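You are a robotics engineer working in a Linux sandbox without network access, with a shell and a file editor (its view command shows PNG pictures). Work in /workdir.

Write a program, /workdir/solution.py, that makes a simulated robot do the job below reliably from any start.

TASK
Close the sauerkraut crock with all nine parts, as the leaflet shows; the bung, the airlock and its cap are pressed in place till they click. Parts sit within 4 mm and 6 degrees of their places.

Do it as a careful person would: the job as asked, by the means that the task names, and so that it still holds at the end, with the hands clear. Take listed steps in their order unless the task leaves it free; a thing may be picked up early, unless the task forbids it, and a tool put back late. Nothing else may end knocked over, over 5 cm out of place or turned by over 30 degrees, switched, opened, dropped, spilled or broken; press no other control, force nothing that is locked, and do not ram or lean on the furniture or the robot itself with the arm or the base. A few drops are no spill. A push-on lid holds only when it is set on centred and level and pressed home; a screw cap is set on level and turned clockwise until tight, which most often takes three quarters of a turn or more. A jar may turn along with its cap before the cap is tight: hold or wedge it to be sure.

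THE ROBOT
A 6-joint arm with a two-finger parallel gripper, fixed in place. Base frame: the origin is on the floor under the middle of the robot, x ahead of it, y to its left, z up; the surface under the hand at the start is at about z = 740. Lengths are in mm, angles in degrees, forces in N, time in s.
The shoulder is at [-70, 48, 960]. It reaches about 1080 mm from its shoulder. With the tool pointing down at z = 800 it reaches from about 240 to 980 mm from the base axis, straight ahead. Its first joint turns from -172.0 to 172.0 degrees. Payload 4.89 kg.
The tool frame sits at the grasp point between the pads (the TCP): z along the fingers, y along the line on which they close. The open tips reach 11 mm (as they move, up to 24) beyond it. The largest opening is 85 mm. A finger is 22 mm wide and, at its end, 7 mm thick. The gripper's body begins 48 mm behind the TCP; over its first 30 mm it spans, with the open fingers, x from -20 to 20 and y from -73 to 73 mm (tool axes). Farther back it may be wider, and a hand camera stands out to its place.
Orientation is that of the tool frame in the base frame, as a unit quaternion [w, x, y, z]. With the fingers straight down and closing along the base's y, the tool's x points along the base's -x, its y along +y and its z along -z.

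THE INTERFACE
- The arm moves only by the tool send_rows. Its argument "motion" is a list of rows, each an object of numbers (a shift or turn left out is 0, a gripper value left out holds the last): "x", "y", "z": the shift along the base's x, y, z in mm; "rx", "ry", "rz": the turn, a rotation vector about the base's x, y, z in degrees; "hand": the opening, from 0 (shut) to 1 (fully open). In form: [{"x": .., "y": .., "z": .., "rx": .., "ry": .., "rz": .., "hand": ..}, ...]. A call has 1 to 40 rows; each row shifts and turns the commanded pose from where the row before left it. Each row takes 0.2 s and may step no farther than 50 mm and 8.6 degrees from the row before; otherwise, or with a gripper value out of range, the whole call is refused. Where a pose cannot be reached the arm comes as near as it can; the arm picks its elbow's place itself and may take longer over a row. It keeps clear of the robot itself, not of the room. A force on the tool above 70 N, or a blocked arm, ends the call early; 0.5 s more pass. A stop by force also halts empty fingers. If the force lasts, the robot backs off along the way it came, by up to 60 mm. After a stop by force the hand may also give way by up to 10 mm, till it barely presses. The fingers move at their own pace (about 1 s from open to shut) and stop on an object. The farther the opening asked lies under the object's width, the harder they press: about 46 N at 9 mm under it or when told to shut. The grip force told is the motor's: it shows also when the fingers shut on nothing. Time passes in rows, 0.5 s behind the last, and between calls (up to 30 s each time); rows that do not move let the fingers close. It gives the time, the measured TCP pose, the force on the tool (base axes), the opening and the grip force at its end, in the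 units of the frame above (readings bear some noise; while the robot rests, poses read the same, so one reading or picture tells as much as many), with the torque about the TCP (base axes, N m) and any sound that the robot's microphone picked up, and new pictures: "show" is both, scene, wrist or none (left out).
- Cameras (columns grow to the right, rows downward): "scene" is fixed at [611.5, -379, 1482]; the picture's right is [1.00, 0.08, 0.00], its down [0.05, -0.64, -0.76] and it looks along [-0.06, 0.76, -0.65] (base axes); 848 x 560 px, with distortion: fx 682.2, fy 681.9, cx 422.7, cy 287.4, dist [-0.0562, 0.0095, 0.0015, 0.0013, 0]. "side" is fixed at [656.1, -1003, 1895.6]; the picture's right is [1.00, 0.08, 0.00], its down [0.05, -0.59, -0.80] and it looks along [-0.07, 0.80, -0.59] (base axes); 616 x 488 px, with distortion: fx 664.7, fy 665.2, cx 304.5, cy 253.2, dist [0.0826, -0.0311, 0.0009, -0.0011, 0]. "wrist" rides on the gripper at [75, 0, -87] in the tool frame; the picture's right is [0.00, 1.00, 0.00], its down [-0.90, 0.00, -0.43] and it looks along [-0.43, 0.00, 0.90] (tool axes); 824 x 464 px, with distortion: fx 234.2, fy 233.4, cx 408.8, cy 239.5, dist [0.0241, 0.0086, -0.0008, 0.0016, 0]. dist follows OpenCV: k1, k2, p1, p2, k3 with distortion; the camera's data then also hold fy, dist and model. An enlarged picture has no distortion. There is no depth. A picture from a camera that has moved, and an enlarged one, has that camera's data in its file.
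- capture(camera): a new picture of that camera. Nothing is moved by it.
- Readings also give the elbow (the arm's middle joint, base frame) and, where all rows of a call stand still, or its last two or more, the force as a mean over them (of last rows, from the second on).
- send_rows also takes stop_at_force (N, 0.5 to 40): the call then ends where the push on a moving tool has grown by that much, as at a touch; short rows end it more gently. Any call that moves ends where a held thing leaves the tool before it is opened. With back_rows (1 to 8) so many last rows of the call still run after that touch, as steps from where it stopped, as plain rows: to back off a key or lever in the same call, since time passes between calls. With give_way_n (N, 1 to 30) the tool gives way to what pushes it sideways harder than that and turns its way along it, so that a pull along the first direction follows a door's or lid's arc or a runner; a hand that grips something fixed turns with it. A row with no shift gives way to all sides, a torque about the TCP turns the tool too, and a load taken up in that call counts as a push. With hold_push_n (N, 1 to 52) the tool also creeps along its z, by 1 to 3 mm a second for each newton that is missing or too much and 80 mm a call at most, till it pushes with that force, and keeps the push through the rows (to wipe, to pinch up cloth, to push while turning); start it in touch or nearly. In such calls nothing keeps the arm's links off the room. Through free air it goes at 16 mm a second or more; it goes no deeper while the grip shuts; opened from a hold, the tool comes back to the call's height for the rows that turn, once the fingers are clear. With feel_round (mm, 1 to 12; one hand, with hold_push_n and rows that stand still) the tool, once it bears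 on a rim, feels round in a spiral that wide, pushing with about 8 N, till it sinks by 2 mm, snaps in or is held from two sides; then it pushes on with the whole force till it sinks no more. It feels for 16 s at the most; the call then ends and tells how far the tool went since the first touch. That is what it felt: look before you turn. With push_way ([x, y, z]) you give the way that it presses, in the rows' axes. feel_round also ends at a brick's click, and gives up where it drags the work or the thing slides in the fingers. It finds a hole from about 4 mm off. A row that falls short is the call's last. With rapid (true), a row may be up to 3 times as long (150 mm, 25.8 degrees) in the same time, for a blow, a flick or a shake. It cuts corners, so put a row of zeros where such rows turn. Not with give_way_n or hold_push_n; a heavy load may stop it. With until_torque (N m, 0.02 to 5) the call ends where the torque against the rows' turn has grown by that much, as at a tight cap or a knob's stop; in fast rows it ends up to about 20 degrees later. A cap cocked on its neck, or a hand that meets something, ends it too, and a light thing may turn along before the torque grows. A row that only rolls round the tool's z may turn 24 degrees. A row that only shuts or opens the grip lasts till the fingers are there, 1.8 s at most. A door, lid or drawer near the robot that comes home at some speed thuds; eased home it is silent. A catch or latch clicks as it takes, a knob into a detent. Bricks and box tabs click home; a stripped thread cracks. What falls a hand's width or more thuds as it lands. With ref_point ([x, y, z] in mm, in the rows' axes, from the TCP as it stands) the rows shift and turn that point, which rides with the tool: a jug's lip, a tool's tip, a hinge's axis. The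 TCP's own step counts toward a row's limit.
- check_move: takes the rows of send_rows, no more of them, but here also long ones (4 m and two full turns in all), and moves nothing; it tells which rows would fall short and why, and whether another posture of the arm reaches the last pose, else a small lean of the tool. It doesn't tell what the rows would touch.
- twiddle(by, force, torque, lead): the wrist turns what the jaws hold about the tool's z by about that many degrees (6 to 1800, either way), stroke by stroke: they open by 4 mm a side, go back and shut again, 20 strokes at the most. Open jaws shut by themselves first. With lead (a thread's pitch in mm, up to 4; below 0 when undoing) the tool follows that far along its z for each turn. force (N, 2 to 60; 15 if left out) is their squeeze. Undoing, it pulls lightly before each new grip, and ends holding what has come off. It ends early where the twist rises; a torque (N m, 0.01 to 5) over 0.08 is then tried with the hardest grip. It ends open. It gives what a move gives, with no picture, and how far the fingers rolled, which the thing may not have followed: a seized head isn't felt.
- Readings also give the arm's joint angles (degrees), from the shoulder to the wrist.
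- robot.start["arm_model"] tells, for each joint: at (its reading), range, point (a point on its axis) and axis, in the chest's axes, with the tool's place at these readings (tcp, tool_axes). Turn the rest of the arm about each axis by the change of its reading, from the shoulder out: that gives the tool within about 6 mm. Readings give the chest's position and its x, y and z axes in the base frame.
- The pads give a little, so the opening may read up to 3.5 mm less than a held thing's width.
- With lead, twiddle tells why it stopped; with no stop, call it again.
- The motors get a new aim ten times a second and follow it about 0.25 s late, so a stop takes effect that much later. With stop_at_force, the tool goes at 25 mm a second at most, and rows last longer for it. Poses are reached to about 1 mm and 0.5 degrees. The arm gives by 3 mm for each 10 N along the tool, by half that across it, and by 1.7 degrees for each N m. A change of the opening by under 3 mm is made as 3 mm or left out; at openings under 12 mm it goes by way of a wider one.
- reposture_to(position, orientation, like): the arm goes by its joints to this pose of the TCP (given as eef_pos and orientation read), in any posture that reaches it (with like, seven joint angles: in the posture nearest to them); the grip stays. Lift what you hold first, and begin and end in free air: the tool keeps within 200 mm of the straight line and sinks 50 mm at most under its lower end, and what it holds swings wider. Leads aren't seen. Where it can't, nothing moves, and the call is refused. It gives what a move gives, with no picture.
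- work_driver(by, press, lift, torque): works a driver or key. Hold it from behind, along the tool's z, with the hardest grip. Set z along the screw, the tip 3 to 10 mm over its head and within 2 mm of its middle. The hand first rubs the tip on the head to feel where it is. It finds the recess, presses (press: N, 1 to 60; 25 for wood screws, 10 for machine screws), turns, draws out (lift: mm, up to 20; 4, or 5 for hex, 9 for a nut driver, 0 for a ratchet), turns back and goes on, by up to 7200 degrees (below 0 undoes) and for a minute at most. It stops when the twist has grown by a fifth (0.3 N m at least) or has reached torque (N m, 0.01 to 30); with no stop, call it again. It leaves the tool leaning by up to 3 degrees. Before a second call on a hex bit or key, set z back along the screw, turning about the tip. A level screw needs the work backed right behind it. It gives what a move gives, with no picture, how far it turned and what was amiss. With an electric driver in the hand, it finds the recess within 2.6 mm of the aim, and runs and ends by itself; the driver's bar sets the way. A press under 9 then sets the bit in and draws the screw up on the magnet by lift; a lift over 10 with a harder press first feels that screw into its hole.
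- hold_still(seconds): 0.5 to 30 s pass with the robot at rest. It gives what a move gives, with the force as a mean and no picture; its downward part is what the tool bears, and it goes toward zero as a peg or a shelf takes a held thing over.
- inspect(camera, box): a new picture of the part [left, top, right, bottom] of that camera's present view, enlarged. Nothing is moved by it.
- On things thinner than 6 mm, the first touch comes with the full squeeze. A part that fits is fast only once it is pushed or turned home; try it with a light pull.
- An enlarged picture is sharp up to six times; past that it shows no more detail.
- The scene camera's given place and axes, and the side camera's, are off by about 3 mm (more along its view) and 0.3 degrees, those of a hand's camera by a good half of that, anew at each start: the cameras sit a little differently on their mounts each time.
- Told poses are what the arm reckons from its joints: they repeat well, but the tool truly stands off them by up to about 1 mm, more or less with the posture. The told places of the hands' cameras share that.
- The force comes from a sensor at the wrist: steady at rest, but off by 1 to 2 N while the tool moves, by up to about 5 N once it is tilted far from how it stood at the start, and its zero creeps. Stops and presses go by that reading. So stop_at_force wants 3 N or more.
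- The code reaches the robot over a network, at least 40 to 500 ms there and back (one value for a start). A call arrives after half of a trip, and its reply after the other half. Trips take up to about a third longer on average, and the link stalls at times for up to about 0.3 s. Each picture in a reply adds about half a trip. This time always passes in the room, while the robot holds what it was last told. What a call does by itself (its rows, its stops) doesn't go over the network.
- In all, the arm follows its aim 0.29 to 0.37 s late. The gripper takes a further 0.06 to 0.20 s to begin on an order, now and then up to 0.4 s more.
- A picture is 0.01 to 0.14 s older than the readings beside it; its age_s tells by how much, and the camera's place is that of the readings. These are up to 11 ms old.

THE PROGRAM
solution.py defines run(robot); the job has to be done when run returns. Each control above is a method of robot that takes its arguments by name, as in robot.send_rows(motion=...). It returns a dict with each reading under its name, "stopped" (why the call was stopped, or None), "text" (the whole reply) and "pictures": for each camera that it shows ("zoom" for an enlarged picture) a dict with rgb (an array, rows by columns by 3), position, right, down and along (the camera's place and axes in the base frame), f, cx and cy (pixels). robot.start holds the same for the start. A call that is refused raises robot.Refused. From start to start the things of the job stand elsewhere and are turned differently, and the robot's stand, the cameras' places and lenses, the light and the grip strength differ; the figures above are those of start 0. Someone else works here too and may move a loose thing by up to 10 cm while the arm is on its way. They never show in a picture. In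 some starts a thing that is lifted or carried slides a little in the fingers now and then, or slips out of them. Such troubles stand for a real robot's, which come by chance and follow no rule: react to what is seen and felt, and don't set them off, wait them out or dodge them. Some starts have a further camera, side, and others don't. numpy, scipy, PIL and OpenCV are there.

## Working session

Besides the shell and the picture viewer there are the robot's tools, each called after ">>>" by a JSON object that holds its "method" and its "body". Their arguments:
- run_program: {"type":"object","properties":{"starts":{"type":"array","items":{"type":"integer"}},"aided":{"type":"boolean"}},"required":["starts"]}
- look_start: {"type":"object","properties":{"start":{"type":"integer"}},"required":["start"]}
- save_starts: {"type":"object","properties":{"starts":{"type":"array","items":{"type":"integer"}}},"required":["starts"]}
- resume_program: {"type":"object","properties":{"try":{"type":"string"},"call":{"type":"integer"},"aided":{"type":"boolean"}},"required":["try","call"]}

Start 0 reads:
time: 0.0
eef_pos: [101.2, 501.7, 1030.0]
orientation: [0.0, 0.0, 1.0, 0.0]
ft_force: [0.0, 0.0, 0.0]
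ft_torque: [0.0, 0.0, 0.0]
grip_width: 85.1
finger_force: 0.1
joint angles: [69.9, 1.3, 0.0, 105.4, 106.8, 90.0, 69.9]
elbow: [57.0, 11.9, 1385.0]
chest position: [-0.1, -0.0, 960.1]
chest axes: [[1.0, 0.0002, 0.0], [-0.0002, 1.0, 0.0], [0.0, 0.0, 1.0]]
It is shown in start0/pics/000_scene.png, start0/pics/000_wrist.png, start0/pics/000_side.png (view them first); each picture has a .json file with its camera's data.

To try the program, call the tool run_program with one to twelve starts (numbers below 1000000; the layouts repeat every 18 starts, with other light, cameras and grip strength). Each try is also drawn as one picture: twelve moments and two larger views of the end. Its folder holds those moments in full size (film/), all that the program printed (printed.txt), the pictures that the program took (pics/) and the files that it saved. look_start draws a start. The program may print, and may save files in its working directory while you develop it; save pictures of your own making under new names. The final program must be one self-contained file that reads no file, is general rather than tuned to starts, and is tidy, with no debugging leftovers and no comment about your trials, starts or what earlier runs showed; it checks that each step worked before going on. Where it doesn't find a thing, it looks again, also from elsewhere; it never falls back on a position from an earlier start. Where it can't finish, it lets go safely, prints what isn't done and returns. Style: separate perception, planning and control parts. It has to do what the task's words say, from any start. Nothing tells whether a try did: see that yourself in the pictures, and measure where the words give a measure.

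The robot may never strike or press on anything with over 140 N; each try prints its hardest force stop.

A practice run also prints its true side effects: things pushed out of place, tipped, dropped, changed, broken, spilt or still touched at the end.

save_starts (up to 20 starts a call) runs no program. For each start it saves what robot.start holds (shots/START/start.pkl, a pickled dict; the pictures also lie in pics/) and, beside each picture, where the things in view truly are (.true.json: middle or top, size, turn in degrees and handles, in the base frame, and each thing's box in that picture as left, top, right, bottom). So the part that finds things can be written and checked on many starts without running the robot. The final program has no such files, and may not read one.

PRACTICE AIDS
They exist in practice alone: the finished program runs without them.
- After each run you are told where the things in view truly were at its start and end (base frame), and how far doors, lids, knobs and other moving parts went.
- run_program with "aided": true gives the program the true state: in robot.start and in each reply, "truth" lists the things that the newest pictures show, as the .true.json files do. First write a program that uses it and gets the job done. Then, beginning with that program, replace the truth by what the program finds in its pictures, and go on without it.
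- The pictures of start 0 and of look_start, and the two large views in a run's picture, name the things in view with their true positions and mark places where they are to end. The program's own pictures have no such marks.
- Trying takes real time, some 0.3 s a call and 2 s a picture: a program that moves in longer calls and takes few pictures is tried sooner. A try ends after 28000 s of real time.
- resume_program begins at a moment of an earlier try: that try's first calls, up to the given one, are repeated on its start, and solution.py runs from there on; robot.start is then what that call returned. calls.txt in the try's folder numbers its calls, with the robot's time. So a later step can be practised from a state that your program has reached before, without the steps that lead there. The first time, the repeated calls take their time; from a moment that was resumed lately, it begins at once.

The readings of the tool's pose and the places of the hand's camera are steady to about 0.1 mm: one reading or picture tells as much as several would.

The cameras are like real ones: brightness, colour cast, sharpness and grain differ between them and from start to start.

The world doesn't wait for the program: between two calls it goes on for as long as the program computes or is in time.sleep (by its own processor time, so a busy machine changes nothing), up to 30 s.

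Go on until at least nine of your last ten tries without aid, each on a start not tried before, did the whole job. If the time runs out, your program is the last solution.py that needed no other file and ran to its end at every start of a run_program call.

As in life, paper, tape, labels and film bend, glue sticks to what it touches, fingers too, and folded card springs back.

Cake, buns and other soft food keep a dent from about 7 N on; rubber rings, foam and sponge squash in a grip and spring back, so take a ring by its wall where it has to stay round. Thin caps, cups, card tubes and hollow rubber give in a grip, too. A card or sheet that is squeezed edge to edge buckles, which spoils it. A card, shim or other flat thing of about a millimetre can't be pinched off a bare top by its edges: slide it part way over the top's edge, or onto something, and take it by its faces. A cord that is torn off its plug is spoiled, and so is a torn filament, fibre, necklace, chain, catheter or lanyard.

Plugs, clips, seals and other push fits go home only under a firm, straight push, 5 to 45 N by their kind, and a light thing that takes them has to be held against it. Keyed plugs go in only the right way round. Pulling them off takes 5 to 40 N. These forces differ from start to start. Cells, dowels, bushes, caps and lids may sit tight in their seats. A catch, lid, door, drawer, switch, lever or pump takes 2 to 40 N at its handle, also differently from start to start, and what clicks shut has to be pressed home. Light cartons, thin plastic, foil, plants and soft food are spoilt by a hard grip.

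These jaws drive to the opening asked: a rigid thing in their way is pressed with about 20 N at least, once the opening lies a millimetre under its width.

```bash
cd /workdir; ls -laR . | head -50; cat start0/pics/*.json
```

```text
.:
total 16
drwxr-xr-x  4 agent agent 4096 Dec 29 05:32 .
drwxr-xr-x 22 root  root  4096 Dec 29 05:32 ..
drwxr-xr-x  2 agent agent 4096 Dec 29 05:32 pics
drwxr-xr-x  3 agent agent 4096 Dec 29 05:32 start0

./pics:
total 8
drwxr-xr-x 2 agent agent 4096 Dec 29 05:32 .
drwxr-xr-x 4 agent agent 4096 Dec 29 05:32 ..

./start0:
total 12
drwxr-xr-x 3 agent agent 4096 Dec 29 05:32 .
drwxr-xr-x 4 agent agent 4096 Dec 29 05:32 ..
drwxr-xr-x 2 agent agent 4096 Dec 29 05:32 pics

./start0/pics:
total 1716
drwxr-xr-x 2 agent agent   4096 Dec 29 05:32 .
drwxr-xr-x 3 agent agent   4096 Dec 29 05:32 ..
-rw-r--r-- 1 agent agent    273 Jan  1  1970 000_scene.json
-rw-r--r-- 1 agent agent 718685 Jan  1  1970 000_scene.png
-rw-r--r-- 1 agent agent    276 Jan  1  1970 000_side.json
-rw-r--r-- 1 agent agent 498081 Jan  1  1970 000_side.png
-rw-r--r-- 1 agent agent    270 Jan  1  1970 000_wrist.json
-rw-r--r-- 1 agent agent 515884 Jan  1  1970 000_wrist.png
{"position": [611.5, -379.0, 1482.0], "right": [0.9968, 0.0797, 0.0], "down": [0.0514, -0.6429, -0.7642], "along": [-0.0609, 0.7618, -0.645], "f": 682.2, "cx": 422.7, "cy": 287.4, "fy": 681.9, "dist": [-0.0562, 0.0095, 0.0015, 0.0013, 0], "model": "radial", "age_s": 0.034}{"position": [656.1, -1003.0, 1895.6], "right": [0.9966, 0.0829, 0.0], "down": [0.0493, -0.5922, -0.8043], "along": [-0.0667, 0.8015, -0.5942], "f": 664.7, "cx": 304.5, "cy": 253.2, "fy": 665.2, "dist": [0.0826, -0.0311, 0.0009, -0.0011, 0], "model": "radial", "age_s": 0.028}{"position": [26.2, 502.0, 1117.6], "right": [-0.0016, 1.0, 0.0001],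 "down": [0.9022, 0.0013, 0.4311], "along": [0.4311, 0.0008, -0.9022], "f": 234.2, "cx": 408.8, "cy": 239.5, "fy": 233.4, "dist": [0.0241, 0.0086, -0.0008, 0.0016, 0], "model": "radial", "age_s": 0.027}
```

View /workdir/start0/pics/000_scene.png

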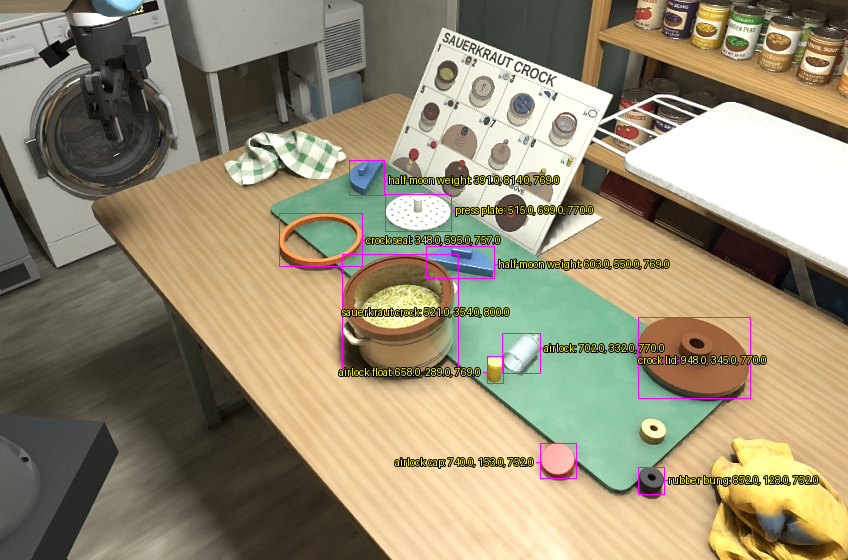

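View /workdir/start0/pics/000_wrist.png

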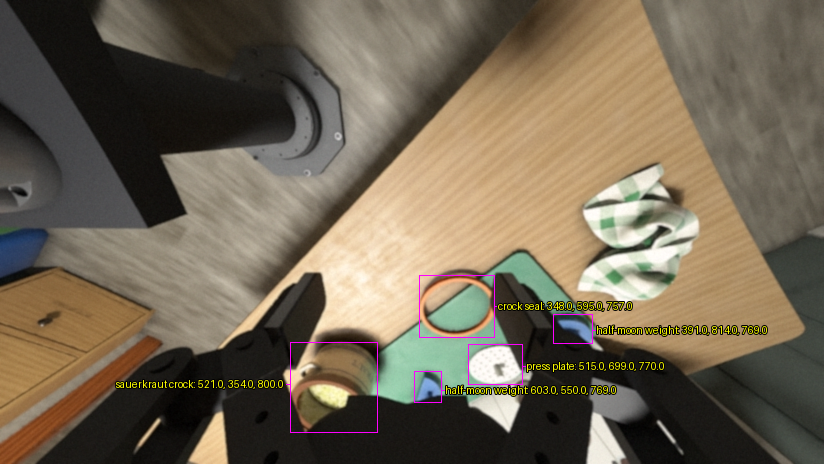

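View /workdir/start0/pics/000_side.png

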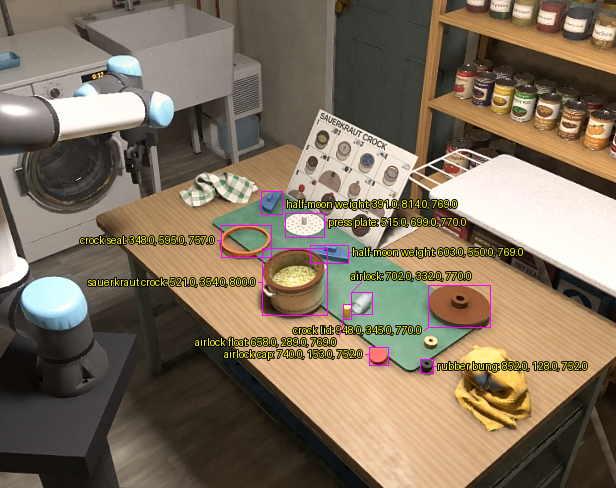

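>>> {"method": "save_starts", "body": {"starts": [0,1,2,3,4,5,6,7,8,9,10,11,12,13,14,15,16,17]}}

```text
shots/0: start.pkl, pics/000_scene.true.json, pics/000_wrist.true.json, pics/000_side.true.json
shots/1: start.pkl, pics/000_scene.true.json, pics/000_wrist.true.json, pics/000_side.true.json
shots/2: start.pkl, pics/000_scene.true.json, pics/000_wrist.true.json, pics/000_side.true.json
shots/3: start.pkl, pics/000_scene.true.json, pics/000_wrist.true.json, pics/000_side.true.json
shots/4: start.pkl, pics/000_scene.true.json, pics/000_wrist.true.json, pics/000_side.true.json
shots/5: start.pkl, pics/000_scene.true.json, pics/000_wrist.true.json, pics/000_side.true.json
shots/6: start.pkl, pics/000_scene.true.json, pics/000_wrist.true.json, pics/000_side.true.json
shots/7: start.pkl, pics/000_scene.true.json, pics/000_wrist.true.json, pics/000_side.true.json
shots/8: start.pkl, pics/000_scene.true.json, pics/000_wrist.true.json, pics/000_side.true.json
shots/9: start.pkl, pics/000_scene.true.json, pics/000_wrist.true.json, pics/000_side.true.json
shots/10: start.pkl, pics/000_scene.true.json, pics/000_wrist.true.json, pics/000_side.true.json
shots/11: start.pkl, pics/000_scene.true.json, pics/000_wrist.true.json, pics/000_side.true.json
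shots/12: start.pkl, pics/000_scene.true.json, pics/000_wrist.true.json, pics/000_side.true.json
shots/13: start.pkl, pics/000_scene.true.json, pics/000_wrist.true.json, pics/000_side.true.json
shots/14: start.pkl, pics/000_scene.true.json, pics/000_wrist.true.json, pics/000_side.true.json
shots/15: start.pkl, pics/000_scene.true.json, pics/000_wrist.true.json, pics/000_side.true.json
shots/16: start.pkl, pics/000_scene.true.json, pics/000_wrist.true.json, pics/000_side.true.json
shots/17: start.pkl, pics/000_scene.true.json, pics/000_wrist.true.json, pics/000_side.true.json
```

```bash
cd /workdir; ls -R shots | head -40; nproc; free -g; python3 -c "import cv2, scipy, numpy; print(cv2.__version__, scipy.__version__, numpy.__version__)"; pip list 2>/dev/null
```

```text
shots:
0
1
10
11
12
13
14
15
16
17
2
3
4
5
6
7
8
9

shots/0:
pics
start.pkl

shots/0/pics:
000_scene.json
000_scene.png
000_scene.true.json
000_side.json
000_side.png
000_side.true.json
000_wrist.json
000_wrist.png
000_wrist.true.json

shots/1:
pics
start.pkl

shots/1/pics:
2
               total        used        free      shared  buff/cache   available
Mem:               3           0           3           0           0           3
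Swap:              0           0           0
4.12.0 1.16.1 2.3.5
```

```bash
cd /workdir; cat shots/0/pics/000_scene.true.json; echo; python3 -c "
import pickle
s=pickle.load(open('shots/0/start.pkl','rb'))
for k,v in s.items():
    if k=='pictures':
        for c,p in v.items(): print(c,{a:(b if a!='rgb' else b.shape) for a,b in p.items()})
    else: print(k,v)
"; python3 -c "
import importlib
for m in ['matplotlib','skimage','sklearn','torch','numba','mujoco']:
    try: importlib.import_module(m); print(m,'ok')
    except Exception as e: print(m,'no')
"; which gcc g++ cc
```

```text
{"time_s": 0.0, "things": [{"name": "sauerkraut crock", "centre": [521.0, 354.0, 800.0], "size": [188.0, 160.0, 104.0], "yaw": -143.0, "tilt": 7, "foot_top_z": [736.0, 865.0], "box": [342, 254, 458, 375]}, {"name": "press plate", "centre": [515.0, 699.0, 770.0], "size": [123.0, 123.0, 36.0], "yaw": -45.0, "tilt": 0, "foot_top_z": [752.0, 788.0], "box": [385, 194, 451, 231]}, {"name": "half-moon weight", "centre": [603.0, 550.0, 769.0], "size": [120.0, 51.0, 34.0], "yaw": -11.0, "tilt": 0, "foot_top_z": [752.0, 786.0], "box": [426, 246, 494, 278]}, {"name": "half-moon weight", "centre": [391.0, 814.0, 769.0], "size": [120.0, 51.0, 34.0], "yaw": 80.0, "tilt": 0, "foot_top_z": [752.0, 786.0], "box": [349, 160, 384, 195]}, {"name": "crock seal", "centre": [348.0, 595.0, 757.0], "size": [147.0, 147.0, 11.0], "yaw": -172.0, "tilt": 0, "foot_top_z": [752.0, 763.0], "box": [279, 213, 362, 266]}, {"name": "crock lid", "centre": [948.0, 345.0, 770.0], "size": [156.0, 156.0, 37.0], "yaw": -25.0, "tilt": 0, "foot_top_z": [752.0, 789.0], "box": [638, 317, 750, 398]}, {"name": "airlock float", "centre": [658.0, 289.0, 769.0], "size": [21.0, 21.0, 34.0], "yaw": -153.0, "tilt": 0, "foot_top_z": [752.0, 786.0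], "box": [487, 356, 503, 383]}, {"name": "rubber bung", "centre": [852.0, 128.0, 752.0], "size": [30.0, 30.0, 24.0], "yaw": -116.0, "tilt": 0, "foot_top_z": [740.0, 764.0], "box": [638, 467, 664, 494]}, {"name": "airlock", "centre": [702.0, 332.0, 770.0], "size": [36.0, 36.0, 68.0], "yaw": 140.0, "tilt": 90, "foot_top_z": [752.0, 788.0], "box": [502, 333, 540, 373]}, {"name": "airlock cap", "centre": [740.0, 153.0, 752.0], "size": [43.0, 43.0, 12.0], "yaw": -73.0, "tilt": 18, "foot_top_z": [738.0, 767.0], "box": [540, 443, 576, 478]}]}
stopped None
text time: 0.0
eef_pos: [101.2, 501.7, 1030.0]
orientation: [0.0, 0.0, 1.0, 0.0]
ft_force: [0.0, 0.0, 0.0]
ft_torque: [0.0, 0.0, 0.0]
grip_width: 85.1
finger_force: 0.1
joint angles: [69.9, 1.3, 0.0, 105.4, 106.8, 90.0, 69.9]
elbow: [57.0, 11.9, 1385.0]
chest position: [-0.1, -0.0, 960.1]
chest axes: [[1.0, 0.0002, 0.0], [-0.0002, 1.0, 0.0], [0.0, 0.0, 1.0]]
time 0.0
eef_pos [101.2, 501.7, 1030.0]
orientation [0.0, 0.0, 1.0, 0.0]
ft_force [0.0, 0.0, 0.0]
ft_torque [0.0, 0.0, 0.0]
grip_width 85.1
finger_force 0.1
joint angles [69.9, 1.3, 0.0, 105.4, 106.8, 90.0, 69.9]
elbow [57.0, 11.9, 1385.0]
chest position [-0.1, -0.0, 960.1]
chest axes [[1.0, 0.0002, 0.0], [-0.0002, 1.0, 0.0], [0.0, 0.0, 1.0]]
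scene {'position': array([ 611.5, -379. , 1482. ]), 'right': array([0.9968, 0.0797, 0.    ]), 'down': array([ 0.0514, -0.6429, -0.7642]), 'along': array([-0.0609,  0.7618, -0.645 ]), 'f': 682.2, 'cx': 422.7, 'cy': 287.4, 'fy': 681.9, 'dist': array([-0.0562,  0.0095,  0.0015,  0.0013,  0.    ]), 'model': 'radial', 'age_s': 0.034, 'rgb': (560, 848, 3)}
wrist {'position': array([  26.2,  502. , 1117.6]), 'right': array([-1.6e-03,  1.0e+00,  1.0e-04]), 'down': array([0.9022, 0.0013, 0.4311]), 'along': array([ 4.311e-01,  8.000e-04, -9.022e-01]), 'f': 234.2, 'cx': 408.8, 'cy': 239.5, 'fy': 233.4, 'dist': array([ 0.0241,  0.0086, -0.0008,  0.0016,  0.    ]), 'model': 'radial', 'age_s': 0.027, 'rgb': (464, 824, 3)}
side {'position': array([  656.1, -1003. ,  1895.6]), 'right': array([0.9966, 0.0829, 0.    ]), 'down': array([ 0.0493, -0.5922, -0.8043]), 'along': array([-0.0667,  0.8015, -0.5942]), 'f': 664.7, 'cx': 304.5, 'cy': 253.2, 'fy': 665.2, 'dist': array([ 0.0826, -0.0311,  0.0009, -0.0011,  0.    ]), 'model': 'radial', 'age_s': 0.028, 'rgb': (488, 616, 3)}
arm_model {'at': [69.87, 1.32, 0.0, 105.42, 106.78, 90.02, 69.85], 'range': [[-170.0, 170.0], [-95.0, 112.0], [0.0, 0.0], [2.0, 164.0], [-66.0, 273.0], [-170.0, 170.0], [-175.0, 175.0]], 'point': [[60.0, 0.0, 0.0], [-69.6, 47.5, 0.0], [-69.6, 47.5, 0.0], [56.8, 11.6, 424.9], [186.0, 364.1, 312.0], [66.7, 407.8, 312.0], [101.2, 501.7, 212.1]], 'axis': [[0.0, 0.0, 1.0], [-0.9389, 0.3441, 0.0], [0.0, 0.0, 0.0], [-0.9389, 0.3441, 0.0], [0.9389, -0.3441, 0.0], [-0.3441, -0.9389, -0.0007], [0.0006, 0.0005, -1.0]], 'slides': [False, False, False, False, False, False, False], 'tcp': [101.3, 501.8, 70.0], 'tool_axes': [[-1.0, -0.0004, -0.0006], [-0.0004, 1.0, 0.0005], [0.0006, 0.0005, -1.0]]}
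matplotlib no
skimage no
sklearn no
torch no
numba no
mujoco okwhich: no gcc in (/usr/local/sbin:/usr/local/bin:/usr/sbin:/usr/bin:/sbin:/bin)
which: no g++ in (/usr/local/sbin:/usr/local/bin:/usr/sbin:/usr/bin:/sbin:/bin)
which: no cc in (/usr/local/sbin:/usr/local/bin:/usr/sbin:/usr/bin:/sbin:/bin)
```

View /workdir/shots/0/pics/000_scene.png

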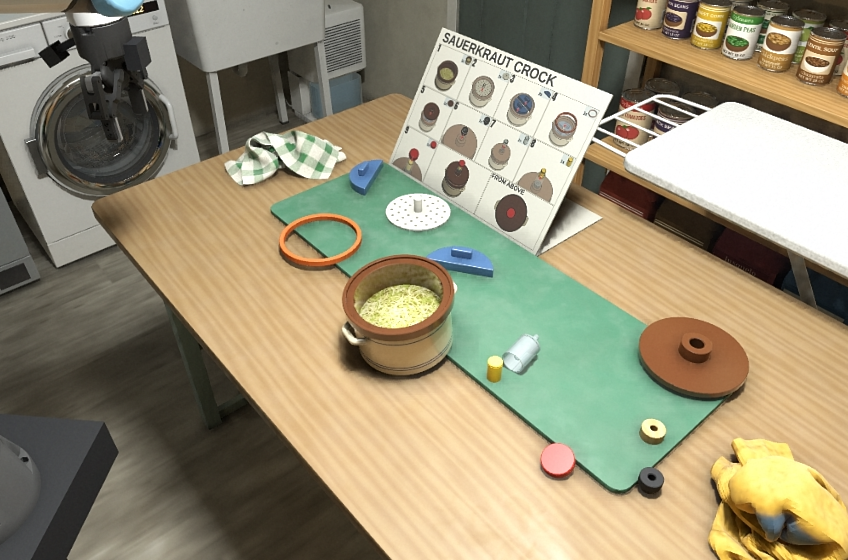

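```bash
cd /workdir; cat > mont.py <<'E'
import cv2,numpy as np,sys
def mont(files,out,cols=2,scale=1):
    ims=[cv2.imread(f) if isinstance(f,str) else f for f in files]
    h=max(i.shape[0] for i in ims);w=max(i.shape[1] for i in ims)
    rows=(len(ims)+cols-1)//cols
    M=np.zeros((rows*h,cols*w,3),np.uint8)
    for k,i in enumerate(ims):
        M[k//cols*h:k//cols*h+i.shape[0],k%cols*w:k%cols*w+i.shape[1]]=i
    if scale!=1: M=cv2.resize(M,None,fx=scale,fy=scale,interpolation=cv2.INTER_AREA if scale<1 else cv2.INTER_CUBIC)
    cv2.imwrite(out,M)
if __name__=='__main__':
    mont(sys.argv[4:],sys.argv[1],int(sys.argv[2]),float(sys.argv[3]))
E
mkdir -p v; python3 mont.py v/a.png 2 1 shots/{1,2,3,4,5,6}/pics/000_scene.png;python3 mont.py v/b.png 2 1 shots/{7,8,9,10,11,12}/pics/000_scene.png;python3 mont.py v/c.png 2 1 shots/{13,14,15,16,17}/pics/000_scene.png
python3 - <<'E'
import json,pickle
for s in range(18):
    st=pickle.load(open(f'shots/{s}/start.pkl','rb'))
    print('---',s,st['eef_pos'],st['orientation'],st['chest position'],st['joint angles'],st['pictures']['scene']['position'],list(st['pictures']))
    T={}
    for c in st['pictures']:
        for t in json.load(open(f'shots/{s}/pics/000_{c}.true.json'))['things']:
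            T[(t['name'],tuple(t['centre']))]=t
    for k,t in sorted(T.items()): print('  ',t['name'],t['centre'],t['size'],t['yaw'],t['tilt'],t['foot_top_z'],{a:b for a,b in t.items() if a not in('name','centre','size','yaw','tilt','foot_top_z','box')} or '')
E
```

```text
--- 0 [101.2, 501.7, 1030.0] [0.0, 0.0, 1.0, 0.0] [-0.1, -0.0, 960.1] [69.9, 1.3, 0.0, 105.4, 106.8, 90.0, 69.9] [ 611.5 -379.  1482. ] ['scene', 'wrist', 'side']
   airlock [702.0, 332.0, 770.0] [36.0, 36.0, 68.0] 140.0 90 [752.0, 788.0] 
   airlock cap [740.0, 153.0, 752.0] [43.0, 43.0, 12.0] -73.0 18 [738.0, 767.0] 
   airlock float [658.0, 289.0, 769.0] [21.0, 21.0, 34.0] -153.0 0 [752.0, 786.0] 
   crock lid [948.0, 345.0, 770.0] [156.0, 156.0, 37.0] -25.0 0 [752.0, 789.0] 
   crock seal [348.0, 595.0, 757.0] [147.0, 147.0, 11.0] -172.0 0 [752.0, 763.0] 
   half-moon weight [391.0, 814.0, 769.0] [120.0, 51.0, 34.0] 80.0 0 [752.0, 786.0] 
   half-moon weight [603.0, 550.0, 769.0] [120.0, 51.0, 34.0] -11.0 0 [752.0, 786.0] 
   press plate [515.0, 699.0, 770.0] [123.0, 123.0, 36.0] -45.0 0 [752.0, 788.0] 
   rubber bung [852.0, 128.0, 752.0] [30.0, 30.0, 24.0] -116.0 0 [740.0, 764.0] 
   sauerkraut crock [521.0, 354.0, 800.0] [188.0, 160.0, 104.0] -143.0 7 [736.0, 865.0] 
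--- 1 [576.8, 135.4, 1049.8] [0.0, 0.0, 1.0, -0.001] [0.1, -0.0, 960.1] [0.2, 4.9, 0.0, 98.7, 103.6, 90.1, 0.2] [-279.8  456.2 1515.5] ['scene', 'wrist', 'side']
   airlock [683.0, 219.0, 770.0] [36.0, 36.0, 68.0] -139.0 90 [752.0, 788.0] 
   airlock cap [637.0, 265.0, 758.0] [43.0, 43.0, 12.0] 166.0 0 [752.0, 764.0] 
   airlock float [597.0, 219.0, 757.0] [21.0, 21.0, 34.0] 94.0 0 [740.0, 774.0] 
   crock lid [775.0, 468.0, 770.0] [156.0, 156.0, 37.0] -126.0 0 [752.0, 789.0] 
   crock seal [218.0, 653.0, 757.0] [147.0, 147.0, 11.0] -122.0 0 [752.0, 763.0] 
   half-moon weight [366.0, 826.0, 769.0] [120.0, 51.0, 34.0] -45.0 0 [752.0, 786.0] 
   half-moon weight [379.0, 481.0, 769.0] [120.0, 51.0, 34.0] -55.0 0 [752.0, 786.0] 
   press plate [444.0, 699.0, 770.0] [123.0, 123.0, 36.0] -45.0 0 [752.0, 788.0] 
   rubber bung [768.0, 153.0, 764.0] [30.0, 30.0, 24.0] 113.0 0 [752.0, 776.0] 
   sauerkraut crock [523.0, 523.0, 804.0] [188.0, 160.0, 104.0] -45.0 0 [752.0, 856.0] Traceback (most recent call last):
  File "<stdin>", line 9, in <module>
KeyError: 'size'
```

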